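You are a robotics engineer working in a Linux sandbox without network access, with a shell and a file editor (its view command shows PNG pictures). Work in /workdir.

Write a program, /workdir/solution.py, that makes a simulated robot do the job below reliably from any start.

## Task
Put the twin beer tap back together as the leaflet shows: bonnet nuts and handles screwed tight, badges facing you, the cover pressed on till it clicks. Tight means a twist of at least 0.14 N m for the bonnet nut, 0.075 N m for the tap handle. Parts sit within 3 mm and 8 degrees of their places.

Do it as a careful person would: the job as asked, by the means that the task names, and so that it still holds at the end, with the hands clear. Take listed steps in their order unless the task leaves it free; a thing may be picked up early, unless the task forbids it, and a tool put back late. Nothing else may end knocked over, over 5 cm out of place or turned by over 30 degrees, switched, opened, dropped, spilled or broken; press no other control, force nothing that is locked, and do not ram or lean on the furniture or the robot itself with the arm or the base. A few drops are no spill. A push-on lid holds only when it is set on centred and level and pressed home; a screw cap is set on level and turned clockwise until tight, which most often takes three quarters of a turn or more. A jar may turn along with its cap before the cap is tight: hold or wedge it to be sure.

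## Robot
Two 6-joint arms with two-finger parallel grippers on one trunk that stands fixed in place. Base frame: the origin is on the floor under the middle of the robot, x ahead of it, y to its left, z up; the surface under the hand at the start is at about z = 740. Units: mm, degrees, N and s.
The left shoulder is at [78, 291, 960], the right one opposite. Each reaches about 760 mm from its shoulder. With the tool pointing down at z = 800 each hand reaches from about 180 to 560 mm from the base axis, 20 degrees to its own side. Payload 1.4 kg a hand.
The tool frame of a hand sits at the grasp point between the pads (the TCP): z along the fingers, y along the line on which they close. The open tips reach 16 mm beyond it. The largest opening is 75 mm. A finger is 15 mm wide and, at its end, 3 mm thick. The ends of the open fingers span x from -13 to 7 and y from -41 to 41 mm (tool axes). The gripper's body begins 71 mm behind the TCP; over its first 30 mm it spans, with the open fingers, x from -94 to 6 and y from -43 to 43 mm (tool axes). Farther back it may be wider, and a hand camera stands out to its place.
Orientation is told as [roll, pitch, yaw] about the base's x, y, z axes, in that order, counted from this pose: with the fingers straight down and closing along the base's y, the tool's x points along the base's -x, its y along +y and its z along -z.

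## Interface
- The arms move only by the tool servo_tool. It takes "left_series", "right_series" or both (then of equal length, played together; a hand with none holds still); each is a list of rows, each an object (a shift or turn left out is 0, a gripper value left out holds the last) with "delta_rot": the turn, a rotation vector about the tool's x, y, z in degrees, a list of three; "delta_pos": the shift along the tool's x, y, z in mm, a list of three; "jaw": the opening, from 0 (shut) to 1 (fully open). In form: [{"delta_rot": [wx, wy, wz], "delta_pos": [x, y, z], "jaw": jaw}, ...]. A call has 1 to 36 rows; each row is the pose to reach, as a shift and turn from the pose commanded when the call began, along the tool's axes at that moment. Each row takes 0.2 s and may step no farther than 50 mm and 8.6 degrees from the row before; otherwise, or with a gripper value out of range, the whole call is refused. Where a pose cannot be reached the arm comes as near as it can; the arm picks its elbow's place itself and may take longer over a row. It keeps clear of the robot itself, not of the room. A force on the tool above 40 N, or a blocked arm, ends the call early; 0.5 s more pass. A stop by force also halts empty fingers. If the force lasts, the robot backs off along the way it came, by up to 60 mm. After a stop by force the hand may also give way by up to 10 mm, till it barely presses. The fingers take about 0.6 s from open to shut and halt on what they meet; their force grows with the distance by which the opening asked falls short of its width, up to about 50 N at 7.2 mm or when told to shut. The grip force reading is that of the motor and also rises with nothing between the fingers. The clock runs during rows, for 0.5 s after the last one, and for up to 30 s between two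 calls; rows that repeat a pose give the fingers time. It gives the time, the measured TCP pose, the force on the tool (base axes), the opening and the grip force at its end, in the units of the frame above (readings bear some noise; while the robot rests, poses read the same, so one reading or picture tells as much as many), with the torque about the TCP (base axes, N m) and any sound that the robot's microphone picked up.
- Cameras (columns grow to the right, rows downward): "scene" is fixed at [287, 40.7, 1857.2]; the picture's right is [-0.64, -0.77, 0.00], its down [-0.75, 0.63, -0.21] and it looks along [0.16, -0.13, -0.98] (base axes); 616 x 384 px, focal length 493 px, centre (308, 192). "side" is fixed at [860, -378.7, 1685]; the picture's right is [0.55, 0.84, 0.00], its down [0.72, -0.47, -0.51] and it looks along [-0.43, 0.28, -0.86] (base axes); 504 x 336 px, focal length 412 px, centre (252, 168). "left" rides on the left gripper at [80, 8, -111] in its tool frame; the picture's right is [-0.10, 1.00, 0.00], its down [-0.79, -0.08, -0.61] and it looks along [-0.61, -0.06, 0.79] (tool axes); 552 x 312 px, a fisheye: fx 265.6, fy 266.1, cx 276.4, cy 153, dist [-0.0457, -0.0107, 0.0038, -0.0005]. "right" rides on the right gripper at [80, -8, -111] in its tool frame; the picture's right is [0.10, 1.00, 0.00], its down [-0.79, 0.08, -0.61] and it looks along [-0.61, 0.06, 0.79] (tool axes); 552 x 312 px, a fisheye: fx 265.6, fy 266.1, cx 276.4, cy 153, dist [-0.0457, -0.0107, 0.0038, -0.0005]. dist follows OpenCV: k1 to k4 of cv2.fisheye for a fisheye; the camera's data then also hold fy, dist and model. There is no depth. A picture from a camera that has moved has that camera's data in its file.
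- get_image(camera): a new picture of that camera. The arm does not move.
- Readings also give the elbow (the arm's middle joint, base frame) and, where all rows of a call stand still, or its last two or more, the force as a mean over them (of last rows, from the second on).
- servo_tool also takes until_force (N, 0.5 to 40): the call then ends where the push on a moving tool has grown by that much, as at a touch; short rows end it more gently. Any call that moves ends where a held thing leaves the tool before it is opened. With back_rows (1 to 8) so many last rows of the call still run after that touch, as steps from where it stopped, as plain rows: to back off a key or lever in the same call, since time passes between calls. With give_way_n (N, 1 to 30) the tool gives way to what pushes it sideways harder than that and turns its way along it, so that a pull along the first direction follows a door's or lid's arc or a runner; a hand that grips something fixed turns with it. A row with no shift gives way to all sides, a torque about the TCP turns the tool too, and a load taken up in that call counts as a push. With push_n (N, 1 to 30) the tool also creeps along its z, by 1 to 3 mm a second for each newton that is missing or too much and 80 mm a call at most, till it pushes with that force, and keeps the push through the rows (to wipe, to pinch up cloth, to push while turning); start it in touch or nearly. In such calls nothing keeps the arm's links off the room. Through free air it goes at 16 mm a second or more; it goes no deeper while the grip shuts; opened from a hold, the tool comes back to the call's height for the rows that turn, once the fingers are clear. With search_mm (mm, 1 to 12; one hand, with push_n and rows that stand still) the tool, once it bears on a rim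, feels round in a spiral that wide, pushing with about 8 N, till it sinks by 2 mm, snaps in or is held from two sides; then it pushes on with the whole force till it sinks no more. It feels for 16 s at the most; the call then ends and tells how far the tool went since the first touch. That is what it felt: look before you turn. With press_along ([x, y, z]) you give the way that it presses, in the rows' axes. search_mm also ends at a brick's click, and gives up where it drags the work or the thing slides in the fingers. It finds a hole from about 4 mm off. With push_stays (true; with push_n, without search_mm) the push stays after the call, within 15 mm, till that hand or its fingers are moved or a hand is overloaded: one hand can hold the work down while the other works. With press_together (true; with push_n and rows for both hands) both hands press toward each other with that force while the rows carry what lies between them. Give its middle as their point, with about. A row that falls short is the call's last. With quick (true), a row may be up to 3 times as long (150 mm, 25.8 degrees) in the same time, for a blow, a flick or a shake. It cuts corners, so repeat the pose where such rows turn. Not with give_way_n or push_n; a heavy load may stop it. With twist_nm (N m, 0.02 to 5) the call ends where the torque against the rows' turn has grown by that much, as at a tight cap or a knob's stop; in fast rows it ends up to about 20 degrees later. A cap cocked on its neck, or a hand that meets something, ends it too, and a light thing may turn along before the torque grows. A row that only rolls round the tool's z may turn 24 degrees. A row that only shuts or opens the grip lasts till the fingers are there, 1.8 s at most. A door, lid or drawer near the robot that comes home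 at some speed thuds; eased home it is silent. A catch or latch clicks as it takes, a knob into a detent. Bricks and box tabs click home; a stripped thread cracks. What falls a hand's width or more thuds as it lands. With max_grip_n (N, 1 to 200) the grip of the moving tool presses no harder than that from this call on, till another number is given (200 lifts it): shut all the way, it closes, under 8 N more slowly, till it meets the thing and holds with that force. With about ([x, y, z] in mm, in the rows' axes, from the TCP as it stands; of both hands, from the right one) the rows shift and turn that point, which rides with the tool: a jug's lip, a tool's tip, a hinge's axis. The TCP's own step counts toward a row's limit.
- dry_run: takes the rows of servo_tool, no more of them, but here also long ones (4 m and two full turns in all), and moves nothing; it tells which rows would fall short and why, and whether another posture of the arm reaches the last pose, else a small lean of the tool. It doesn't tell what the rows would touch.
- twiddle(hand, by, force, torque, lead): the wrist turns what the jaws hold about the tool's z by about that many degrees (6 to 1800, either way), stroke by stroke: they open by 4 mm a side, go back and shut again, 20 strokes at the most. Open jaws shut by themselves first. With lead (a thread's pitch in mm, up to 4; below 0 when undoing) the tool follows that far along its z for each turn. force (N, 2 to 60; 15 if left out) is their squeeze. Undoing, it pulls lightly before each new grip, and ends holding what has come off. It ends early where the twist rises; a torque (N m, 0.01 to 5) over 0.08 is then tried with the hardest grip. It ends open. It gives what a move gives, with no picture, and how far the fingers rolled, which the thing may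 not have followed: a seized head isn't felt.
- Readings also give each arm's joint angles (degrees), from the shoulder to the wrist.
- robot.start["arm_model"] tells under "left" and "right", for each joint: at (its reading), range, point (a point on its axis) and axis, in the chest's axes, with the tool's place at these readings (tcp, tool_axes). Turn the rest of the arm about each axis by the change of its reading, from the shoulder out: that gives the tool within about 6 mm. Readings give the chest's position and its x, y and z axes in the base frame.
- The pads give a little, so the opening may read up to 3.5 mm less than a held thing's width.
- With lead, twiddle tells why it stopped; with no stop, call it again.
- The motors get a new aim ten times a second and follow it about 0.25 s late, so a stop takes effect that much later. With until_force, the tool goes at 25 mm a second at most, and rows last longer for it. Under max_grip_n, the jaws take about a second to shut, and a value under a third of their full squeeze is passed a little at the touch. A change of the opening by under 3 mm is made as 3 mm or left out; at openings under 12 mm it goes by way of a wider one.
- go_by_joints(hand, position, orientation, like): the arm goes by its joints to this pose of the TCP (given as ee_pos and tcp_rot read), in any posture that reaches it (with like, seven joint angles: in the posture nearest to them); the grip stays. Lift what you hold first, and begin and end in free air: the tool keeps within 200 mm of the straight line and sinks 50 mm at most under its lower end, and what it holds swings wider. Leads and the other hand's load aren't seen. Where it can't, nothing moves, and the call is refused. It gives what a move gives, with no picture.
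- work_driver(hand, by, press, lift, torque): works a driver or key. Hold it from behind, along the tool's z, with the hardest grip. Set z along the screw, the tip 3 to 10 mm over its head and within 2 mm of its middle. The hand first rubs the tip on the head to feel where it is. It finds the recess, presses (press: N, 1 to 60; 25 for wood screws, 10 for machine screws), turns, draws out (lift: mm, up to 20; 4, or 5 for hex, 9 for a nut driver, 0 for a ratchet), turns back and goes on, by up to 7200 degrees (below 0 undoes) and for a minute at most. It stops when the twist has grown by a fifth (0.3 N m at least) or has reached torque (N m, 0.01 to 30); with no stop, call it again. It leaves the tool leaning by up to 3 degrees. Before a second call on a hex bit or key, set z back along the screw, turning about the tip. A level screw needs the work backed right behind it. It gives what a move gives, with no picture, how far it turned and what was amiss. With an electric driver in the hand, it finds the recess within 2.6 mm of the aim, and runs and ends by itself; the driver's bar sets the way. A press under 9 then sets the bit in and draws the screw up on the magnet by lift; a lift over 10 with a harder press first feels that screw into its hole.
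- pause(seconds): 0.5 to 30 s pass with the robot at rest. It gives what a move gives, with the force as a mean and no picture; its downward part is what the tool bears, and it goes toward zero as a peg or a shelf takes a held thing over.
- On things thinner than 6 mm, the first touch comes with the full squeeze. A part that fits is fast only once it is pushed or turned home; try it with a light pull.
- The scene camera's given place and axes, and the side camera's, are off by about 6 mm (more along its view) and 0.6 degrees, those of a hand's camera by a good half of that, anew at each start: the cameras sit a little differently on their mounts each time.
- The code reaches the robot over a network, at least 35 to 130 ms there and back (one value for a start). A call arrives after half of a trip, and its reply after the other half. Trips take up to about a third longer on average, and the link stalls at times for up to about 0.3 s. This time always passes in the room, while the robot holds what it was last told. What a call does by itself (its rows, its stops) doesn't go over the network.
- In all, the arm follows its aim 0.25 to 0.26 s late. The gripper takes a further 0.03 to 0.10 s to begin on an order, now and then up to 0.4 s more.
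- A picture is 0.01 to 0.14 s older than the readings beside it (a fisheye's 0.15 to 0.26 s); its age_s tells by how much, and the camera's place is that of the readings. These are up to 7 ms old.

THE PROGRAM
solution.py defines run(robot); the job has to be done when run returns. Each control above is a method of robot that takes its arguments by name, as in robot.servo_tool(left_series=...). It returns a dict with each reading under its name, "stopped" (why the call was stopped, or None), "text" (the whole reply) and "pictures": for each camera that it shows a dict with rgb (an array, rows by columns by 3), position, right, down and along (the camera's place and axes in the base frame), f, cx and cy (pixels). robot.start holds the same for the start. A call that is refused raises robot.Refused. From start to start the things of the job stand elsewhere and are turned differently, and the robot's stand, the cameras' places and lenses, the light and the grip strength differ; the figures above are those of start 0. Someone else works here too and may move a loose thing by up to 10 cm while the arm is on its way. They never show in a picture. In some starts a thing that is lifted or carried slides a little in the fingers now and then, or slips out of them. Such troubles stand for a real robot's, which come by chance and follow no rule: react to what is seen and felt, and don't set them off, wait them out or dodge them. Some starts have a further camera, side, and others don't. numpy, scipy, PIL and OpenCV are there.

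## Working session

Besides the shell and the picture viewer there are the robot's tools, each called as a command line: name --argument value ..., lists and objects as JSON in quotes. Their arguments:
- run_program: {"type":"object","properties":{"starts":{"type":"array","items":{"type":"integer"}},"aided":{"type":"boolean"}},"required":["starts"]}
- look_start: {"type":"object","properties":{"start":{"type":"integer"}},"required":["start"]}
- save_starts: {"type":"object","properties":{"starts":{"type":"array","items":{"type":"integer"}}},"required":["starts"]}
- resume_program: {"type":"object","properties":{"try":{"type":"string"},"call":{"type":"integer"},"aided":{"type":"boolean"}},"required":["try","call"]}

Start 0 reads:
time: 0.0
left_ee_pos: [295.0, 160.3, 1002.3]
left_tcp_rot: [0.1, -0.4, -0.2]
left_ft_force: [0.3, 0.0, -0.9]
left_ft_torque: [0.01, 0.03, -0.02]
left_grip_width: 75.0
left_finger_force: 0.1
left_joint angles: [26.8, 8.6, 0.0, 90.2, 80.9, 90.3, 26.6]
left_elbow: [112.9, 273.1, 1221.1]
right_ee_pos: [266.6, -451.4, 1001.1]
right_tcp_rot: [-0.6, 0.0, -0.3]
right_ft_force: [-0.2, -0.6, -0.3]
right_ft_torque: [0.0, 0.02, -0.01]
right_grip_width: 75.0
right_finger_force: 0.1
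right_joint angles: [-30.9, 4.3, 0.0, 95.3, 80.1, 90.6, -30.6]
right_elbow: [93.9, -320.0, 1222.9]
chest position: [-0.0, 0.1, 959.9]
chest axes: [[1.0, -0.0002, 0.0], [0.0002, 1.0, 0.0], [0.0, 0.0, 1.0]]
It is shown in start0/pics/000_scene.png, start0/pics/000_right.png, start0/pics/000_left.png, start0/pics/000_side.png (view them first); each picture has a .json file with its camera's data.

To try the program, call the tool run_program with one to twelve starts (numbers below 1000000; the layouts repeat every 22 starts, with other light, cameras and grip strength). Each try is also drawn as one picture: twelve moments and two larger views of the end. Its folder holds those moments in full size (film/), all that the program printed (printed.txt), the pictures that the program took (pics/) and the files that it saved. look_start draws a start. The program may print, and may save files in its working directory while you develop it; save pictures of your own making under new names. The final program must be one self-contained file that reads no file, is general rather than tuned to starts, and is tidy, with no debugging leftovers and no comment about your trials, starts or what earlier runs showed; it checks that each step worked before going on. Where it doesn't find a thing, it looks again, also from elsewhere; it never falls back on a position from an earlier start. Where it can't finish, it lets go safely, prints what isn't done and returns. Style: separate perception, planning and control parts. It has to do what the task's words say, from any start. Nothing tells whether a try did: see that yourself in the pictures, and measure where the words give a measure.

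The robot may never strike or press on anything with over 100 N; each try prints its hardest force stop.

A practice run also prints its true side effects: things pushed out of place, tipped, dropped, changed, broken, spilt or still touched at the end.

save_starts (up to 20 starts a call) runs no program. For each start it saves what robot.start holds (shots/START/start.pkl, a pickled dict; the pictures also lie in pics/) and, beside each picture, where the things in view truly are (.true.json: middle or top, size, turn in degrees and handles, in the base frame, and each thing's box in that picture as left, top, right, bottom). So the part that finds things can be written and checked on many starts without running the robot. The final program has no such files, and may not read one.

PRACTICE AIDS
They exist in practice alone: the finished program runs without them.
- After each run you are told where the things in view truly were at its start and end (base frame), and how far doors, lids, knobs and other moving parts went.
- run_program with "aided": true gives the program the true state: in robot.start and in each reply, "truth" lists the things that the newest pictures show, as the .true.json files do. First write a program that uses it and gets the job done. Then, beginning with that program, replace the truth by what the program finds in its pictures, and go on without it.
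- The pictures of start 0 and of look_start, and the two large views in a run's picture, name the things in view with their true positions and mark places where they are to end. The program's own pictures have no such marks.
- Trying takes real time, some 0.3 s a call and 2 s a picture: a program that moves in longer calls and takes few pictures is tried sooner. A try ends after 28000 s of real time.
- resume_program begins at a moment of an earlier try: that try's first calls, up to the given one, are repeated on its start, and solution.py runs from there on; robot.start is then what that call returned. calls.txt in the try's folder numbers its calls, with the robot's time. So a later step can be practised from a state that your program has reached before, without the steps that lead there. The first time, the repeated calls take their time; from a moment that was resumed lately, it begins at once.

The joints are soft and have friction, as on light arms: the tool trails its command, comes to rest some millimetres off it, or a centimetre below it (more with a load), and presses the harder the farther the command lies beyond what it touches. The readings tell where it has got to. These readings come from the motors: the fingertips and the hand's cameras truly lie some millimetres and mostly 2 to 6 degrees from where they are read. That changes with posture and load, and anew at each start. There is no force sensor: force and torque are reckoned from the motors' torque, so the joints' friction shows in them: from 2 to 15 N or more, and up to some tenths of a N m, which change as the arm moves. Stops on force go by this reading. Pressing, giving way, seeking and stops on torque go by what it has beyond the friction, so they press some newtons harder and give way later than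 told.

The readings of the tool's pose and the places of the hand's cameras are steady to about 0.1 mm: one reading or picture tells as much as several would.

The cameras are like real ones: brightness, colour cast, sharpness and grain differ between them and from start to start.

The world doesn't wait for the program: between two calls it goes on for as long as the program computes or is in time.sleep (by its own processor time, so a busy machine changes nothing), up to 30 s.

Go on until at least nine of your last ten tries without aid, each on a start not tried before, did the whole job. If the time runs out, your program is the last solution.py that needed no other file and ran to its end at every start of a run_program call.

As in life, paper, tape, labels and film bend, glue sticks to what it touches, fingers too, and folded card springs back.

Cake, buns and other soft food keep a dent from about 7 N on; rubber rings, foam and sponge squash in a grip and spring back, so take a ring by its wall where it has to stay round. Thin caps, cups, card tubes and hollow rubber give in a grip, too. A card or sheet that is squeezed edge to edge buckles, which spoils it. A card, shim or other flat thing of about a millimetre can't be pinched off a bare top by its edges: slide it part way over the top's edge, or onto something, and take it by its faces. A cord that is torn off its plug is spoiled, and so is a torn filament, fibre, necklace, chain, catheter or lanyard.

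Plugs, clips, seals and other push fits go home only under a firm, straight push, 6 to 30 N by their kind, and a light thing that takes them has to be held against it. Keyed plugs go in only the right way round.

```bash
cd /workdir; ls -laR . | head -60; nproc; free -g; python3 -c "import cv2, scipy, numpy; print(cv2.__version__, scipy.__version__, numpy.__version__)"; python3 --version; pip list 2>/dev/null
```

```text
.:
total 16
drwxr-xr-x  4 agent agent 4096 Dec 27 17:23 .
drwxr-xr-x 22 root  root  4096 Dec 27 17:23 ..
drwxr-xr-x  2 agent agent 4096 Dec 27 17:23 pics
drwxr-xr-x  3 agent agent 4096 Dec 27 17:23 start0

./pics:
total 8
drwxr-xr-x 2 agent agent 4096 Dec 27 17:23 .
drwxr-xr-x 4 agent agent 4096 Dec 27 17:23 ..

./start0:
total 12
drwxr-xr-x 3 agent agent 4096 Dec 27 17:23 .
drwxr-xr-x 4 agent agent 4096 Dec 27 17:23 ..
drwxr-xr-x 2 agent agent 4096 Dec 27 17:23 pics

./start0/pics:
total 1120
drwxr-xr-x 2 agent agent   4096 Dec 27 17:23 .
drwxr-xr-x 3 agent agent   4096 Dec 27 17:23 ..
-rw-r--r-- 1 agent agent    272 Jan  1  1970 000_left.json
-rw-r--r-- 1 agent agent 234529 Jan  1  1970 000_left.png
-rw-r--r-- 1 agent agent    276 Jan  1  1970 000_right.json
-rw-r--r-- 1 agent agent 276326 Jan  1  1970 000_right.png
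-rw-r--r-- 1 agent agent    195 Jan  1  1970 000_scene.json
-rw-r--r-- 1 agent agent 364340 Jan  1  1970 000_scene.png
-rw-r--r-- 1 agent agent    196 Jan  1  1970 000_side.json
-rw-r--r-- 1 agent agent 239054 Jan  1  1970 000_side.png
2
               total        used        free      shared  buff/cache   available
Mem:               3           0           3           0           0           3
Swap:              0           0           0
4.12.0 1.16.1 2.3.5
Python 3.13.15
```

View /workdir/start0/pics/000_scene.png

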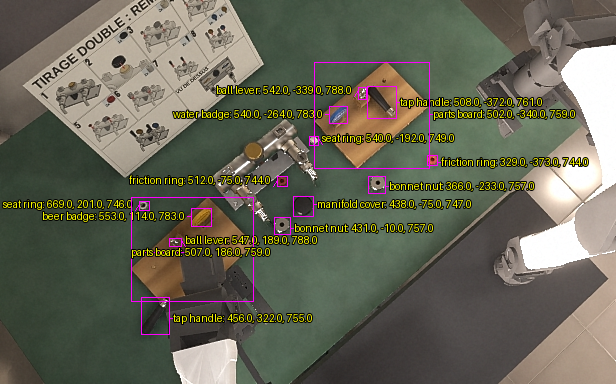

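View /workdir/start0/pics/000_right.png

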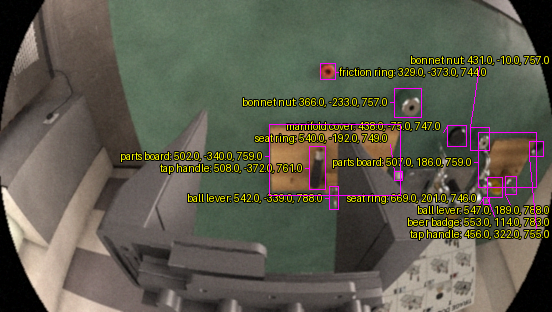

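View /workdir/start0/pics/000_left.png

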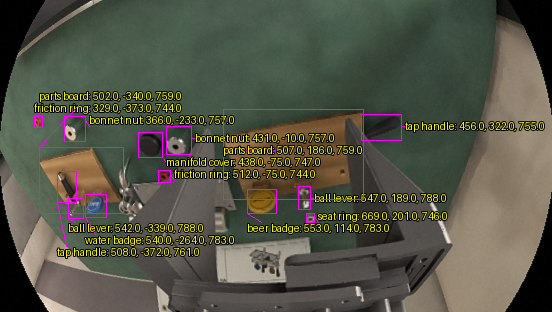

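View /workdir/start0/pics/000_side.png

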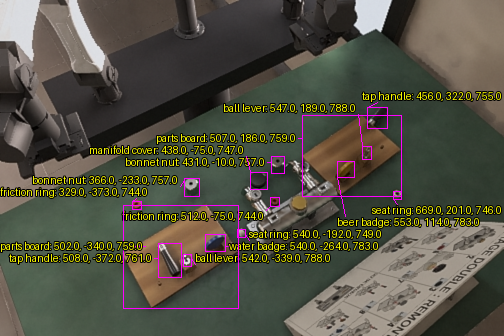

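save_starts --starts '[0,1,2,3,4,5,6,7,8,9,10,11,12,13,14,15,16,17,18,19]'

```text
shots/0: start.pkl, pics/000_scene.true.json, pics/000_right.true.json, pics/000_left.true.json, pics/000_side.true.json
shots/1: start.pkl, pics/000_scene.true.json, pics/000_right.true.json, pics/000_left.true.json, pics/000_side.true.json
shots/2: start.pkl, pics/000_scene.true.json, pics/000_right.true.json, pics/000_left.true.json, pics/000_side.true.json
shots/3: start.pkl, pics/000_scene.true.json, pics/000_right.true.json, pics/000_left.true.json, pics/000_side.true.json
shots/4: start.pkl, pics/000_scene.true.json, pics/000_right.true.json, pics/000_left.true.json, pics/000_side.true.json
shots/5: start.pkl, pics/000_scene.true.json, pics/000_right.true.json, pics/000_left.true.json, pics/000_side.true.json
shots/6: start.pkl, pics/000_scene.true.json, pics/000_right.true.json, pics/000_left.true.json, pics/000_side.true.json
shots/7: start.pkl, pics/000_scene.true.json, pics/000_right.true.json, pics/000_left.true.json, pics/000_side.true.json
shots/8: start.pkl, pics/000_scene.true.json, pics/000_right.true.json, pics/000_left.true.json, pics/000_side.true.json
shots/9: start.pkl, pics/000_scene.true.json, pics/000_right.true.json, pics/000_left.true.json, pics/000_side.true.json
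shots/10: start.pkl, pics/000_scene.true.json, pics/000_right.true.json, pics/000_left.true.json, pics/000_side.true.json
shots/11: start.pkl, pics/000_scene.true.json, pics/000_right.true.json, pics/000_left.true.json, pics/000_side.true.json
shots/12: start.pkl, pics/000_scene.true.json, pics/000_right.true.json, pics/000_left.true.json, pics/000_side.true.json
shots/13: start.pkl, pics/000_scene.true.json, pics/000_right.true.json, pics/000_left.true.json, pics/000_side.true.json
shots/14: start.pkl, pics/000_scene.true.json, pics/000_right.true.json, pics/000_left.true.json, pics/000_side.true.json
shots/15: start.pkl, pics/000_scene.true.json, pics/000_right.true.json, pics/000_left.true.json, pics/000_side.true.json
shots/16: start.pkl, pics/000_scene.true.json, pics/000_right.true.json, pics/000_left.true.json, pics/000_side.true.json
shots/17: start.pkl, pics/000_scene.true.json, pics/000_right.true.json, pics/000_left.true.json, pics/000_side.true.json
shots/18: start.pkl, pics/000_scene.true.json, pics/000_right.true.json, pics/000_left.true.json, pics/000_side.true.json
shots/19: start.pkl, pics/000_scene.true.json, pics/000_right.true.json, pics/000_left.true.json, pics/000_side.true.json
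```

```bash
cd /workdir; cat shots/0/pics/000_scene.true.json; echo; python3 -c "
import pickle
d=pickle.load(open('shots/0/start.pkl','rb'))
for k,v in d.items():
    if k=='pictures':
        for c,p in v.items(): print(c,{a:(b if a!='rgb' else b.shape) for a,b in p.items()})
    else: print(k,':',v)
"; mkdir -p v; python3 -c "
from PIL import Image
im=Image.open('shots/0/pics/000_scene.png'); im.resize((616*3,384*3),Image.LANCZOS).save('v/a.png')
"
```

```text
{"time_s": 0.0, "things": [{"name": "seat ring", "centre": [669.0, 201.0, 746.0], "size": [18.0, 18.0, 12.0], "yaw": -77.0, "tilt": 0, "foot_top_z": [740.0, 752.0], "box": [139, 201, 149, 210]}, {"name": "ball lever", "centre": [547.0, 189.0, 788.0], "size": [18.0, 18.0, 72.0], "yaw": -85.0, "tilt": 0, "foot_top_z": [752.0, 824.0], "box": [169, 238, 181, 246]}, {"name": "friction ring", "centre": [512.0, -75.0, 744.0], "size": [21.0, 21.0, 9.0], "yaw": -126.0, "tilt": 0, "foot_top_z": [740.0, 749.0], "box": [277, 176, 287, 186]}, {"name": "beer badge", "centre": [553.0, 114.0, 783.0], "size": [50.0, 8.0, 67.0], "yaw": -85.0, "tilt": 0, "foot_top_z": [750.0, 817.0], "box": [191, 208, 211, 226]}, {"name": "seat ring", "centre": [540.0, -192.0, 749.0], "size": [18.0, 18.0, 12.0], "yaw": 3.0, "tilt": 90, "foot_top_z": [738.0, 760.0], "box": [309, 136, 318, 145]}, {"name": "ball lever", "centre": [542.0, -339.0, 788.0], "size": [18.0, 18.0, 72.0], "yaw": -89.0, "tilt": 0, "foot_top_z": [752.0, 824.0], "box": [358, 87, 366, 99]}, {"name": "friction ring", "centre": [329.0, -373.0, 744.0], "size": [21.0, 21.0, 9.0], "yaw": -37.0, "tilt": 0, "foot_top_z": [740.0, 749.0], "box": [427, 155, 437, 165]}, {"name": "water badge", "centre": [540.0, -264.0, 783.0], "size": [50.0, 8.0, 67.0], "yaw": -89.0, "tilt": 0, "foot_top_z":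 [750.0, 817.0], "box": [329, 106, 347, 123]}, {"name": "bonnet nut", "centre": [431.0, -10.0, 757.0], "size": [34.0, 34.0, 35.0], "yaw": -172.0, "tilt": 0, "foot_top_z": [740.0, 775.0], "box": [274, 217, 290, 234]}, {"name": "tap handle", "centre": [456.0, 322.0, 755.0], "size": [24.0, 24.0, 86.0], "yaw": 47.0, "tilt": 97, "foot_top_z": [736.0, 775.0], "box": [141, 297, 169, 334]}, {"name": "bonnet nut", "centre": [366.0, -233.0, 757.0], "size": [34.0, 34.0, 35.0], "yaw": 152.0, "tilt": 0, "foot_top_z": [740.0, 775.0], "box": [368, 176, 385, 193]}, {"name": "tap handle", "centre": [508.0, -372.0, 761.0], "size": [24.0, 24.0, 86.0], "yaw": 179.0, "tilt": 87, "foot_top_z": [746.0, 775.0], "box": [367, 86, 396, 118]}, {"name": "manifold cover", "centre": [438.0, -75.0, 747.0], "size": [44.0, 44.0, 14.0], "yaw": -50.0, "tilt": 0, "foot_top_z": [740.0, 754.0], "box": [293, 196, 313, 216]}, {"name": "parts board", "centre": [507.0, 186.0, 759.0], "size": [230.0, 150.0, 38.0], "yaw": -85.0, "tilt": 0, "foot_top_z": [740.0, 778.0], "box": [131, 197, 253, 301]}, {"name": "parts board", "centre": [502.0, -340.0, 759.0], "size": [230.0, 150.0, 38.0], "yaw": -89.0, "tilt": 0, "foot_top_z": [740.0, 778.0], "box": [314, 62, 429, 168]}]}
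stopped : None
text : time: 0.0
left_ee_pos: [295.0, 160.3, 1002.3]
left_tcp_rot: [0.1, -0.4, -0.2]
left_ft_force: [0.3, 0.0, -0.9]
left_ft_torque: [0.01, 0.03, -0.02]
left_grip_width: 75.0
left_finger_force: 0.1
left_joint angles: [26.8, 8.6, 0.0, 90.2, 80.9, 90.3, 26.6]
left_elbow: [112.9, 273.1, 1221.1]
right_ee_pos: [266.6, -451.4, 1001.1]
right_tcp_rot: [-0.6, 0.0, -0.3]
right_ft_force: [-0.2, -0.6, -0.3]
right_ft_torque: [0.0, 0.02, -0.01]
right_grip_width: 75.0
right_finger_force: 0.1
right_joint angles: [-30.9, 4.3, 0.0, 95.3, 80.1, 90.6, -30.6]
right_elbow: [93.9, -320.0, 1222.9]
chest position: [-0.0, 0.1, 959.9]
chest axes: [[1.0, -0.0002, 0.0], [0.0002, 1.0, 0.0], [0.0, 0.0, 1.0]]
time : 0.0
left_ee_pos : [295.0, 160.3, 1002.3]
left_tcp_rot : [0.1, -0.4, -0.2]
left_ft_force : [0.3, 0.0, -0.9]
left_ft_torque : [0.01, 0.03, -0.02]
left_grip_width : 75.0
left_finger_force : 0.1
left_joint angles : [26.8, 8.6, 0.0, 90.2, 80.9, 90.3, 26.6]
left_elbow : [112.9, 273.1, 1221.1]
right_ee_pos : [266.6, -451.4, 1001.1]
right_tcp_rot : [-0.6, 0.0, -0.3]
right_ft_force : [-0.2, -0.6, -0.3]
right_ft_torque : [0.0, 0.02, -0.01]
right_grip_width : 75.0
right_finger_force : 0.1
right_joint angles : [-30.9, 4.3, 0.0, 95.3, 80.1, 90.6, -30.6]
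right_elbow : [93.9, -320.0, 1222.9]
chest position : [-0.0, 0.1, 959.9]
chest axes : [[1.0, -0.0002, 0.0], [0.0002, 1.0, 0.0], [0.0, 0.0, 1.0]]
scene {'position': array([ 287. ,   40.7, 1857.2]), 'right': array([-0.643 , -0.7658,  0.    ]), 'down': array([-0.7489,  0.6288, -0.2094]), 'along': array([ 0.1603, -0.1346, -0.9778]), 'f': 493.0, 'cx': 308.0, 'cy': 192.0, 'age_s': 0.116, 'rgb': (384, 616, 3)}
right {'position': array([ 186.3, -457.4, 1111.6]), 'right': array([-0.0931,  0.9956, -0.0109]), 'down': array([0.7879, 0.0803, 0.6106]), 'along': array([ 0.6088,  0.0482, -0.7918]), 'f': 265.6, 'cx': 276.4, 'cy': 153.0, 'fy': 266.1, 'dist': array([-0.0457, -0.0107,  0.0038, -0.0005]), 'model': 'fisheye', 'age_s': 0.225, 'rgb': (312, 552, 3)}
left {'position': array([ 213.9,  168.5, 1112.2]), 'right': array([0.1004, 0.9949, 0.0025]), 'down': array([ 0.7828, -0.0805,  0.617 ]), 'along': array([ 0.6141, -0.06  , -0.7869]), 'f': 265.6, 'cx': 276.4, 'cy': 153.0, 'fy': 266.1, 'dist': array([-0.0457, -0.0107,  0.0038, -0.0005]), 'model': 'fisheye', 'age_s': 0.216, 'rgb': (312, 552, 3)}
side {'position': array([ 860. , -378.7, 1685. ]), 'right': array([0.5492, 0.8357, 0.    ]), 'down': array([ 0.7164, -0.4708, -0.5148]), 'along': array([-0.4302,  0.2827, -0.8573]), 'f': 411.7, 'cx': 252.0, 'cy': 168.0, 'age_s': 0.112, 'rgb': (336, 504, 3)}
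arm_model : {'left': {'at': [26.81, 8.59, 0.0, 90.22, 80.9, 90.31, 26.58], 'range': [[-148.0, 173.0], [-88.0, 118.0], [0.0, 0.0], [2.0, 175.0], [-88.0, 88.0], [2.0, 178.0], [-118.0, 118.0]], 'point': [[60.0, 300.0, -40.9], [77.8, 291.0, 0.0], [77.8, 291.0, 0.0], [113.0, 273.2, 261.0], [337.3, 159.8, 282.8], [372.9, 141.9, 209.0], [337.9, 159.8, 173.5]], 'axis': [[0.0, 0.0, -1.0], [0.451, 0.8925, 0.0], [0.0, 0.0, 0.0], [0.451, 0.8925, 0.0], [0.451, 0.8925, 0.0], [0.8925, -0.451, 0.005], [-0.0069, -0.0025, 1.0]], 'slides': [False, False, False, False, False, False, False], 'tcp': [294.8, 160.3, 42.2], 'tool_axes': [[-1.0, 0.0039, -0.0069], [0.0039, 1.0, 0.0025], [0.0069, 0.0025, -1.0]]}, 'right': {'at': [-30.86, 4.33, 0.0, 95.29, 80.05, 90.55, -30.56], 'range': [[-148.0, 173.0], [-88.0, 118.0], [0.0, 0.0], [2.0, 175.0], [-88.0, 88.0], [2.0, 178.0], [-118.0, 118.0]], 'point': [[60.0, -300.0, -40.9], [77.2, -310.2, 0.0], [77.2, -310.2, 0.0], [94.3, -320.5, 263.2], [310.2, -449.5, 281.4], [344.5, -470.0, 207.7], [310.6, -450.1, 172.2]], 'axis': [[0.0, 0.0, 1.0], [0.513, 0.8584, 0.0], [0.0, 0.0, 0.0], [0.513, 0.8584, 0.0], [0.513, 0.8584, 0.0], [-0.8584, 0.513, -0.0057], [-0.0001, -0.0112, -0.9999]], 'slides': [False, False, False, False, False, False, False], 'tcp': [266.6, -451.4, 41.2], 'tool_axes': [[-1.0, 0.0052, 0.0], [0.0052, 0.9999, -0.0112], [-0.0001, -0.0112, -0.9999]]}}
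```

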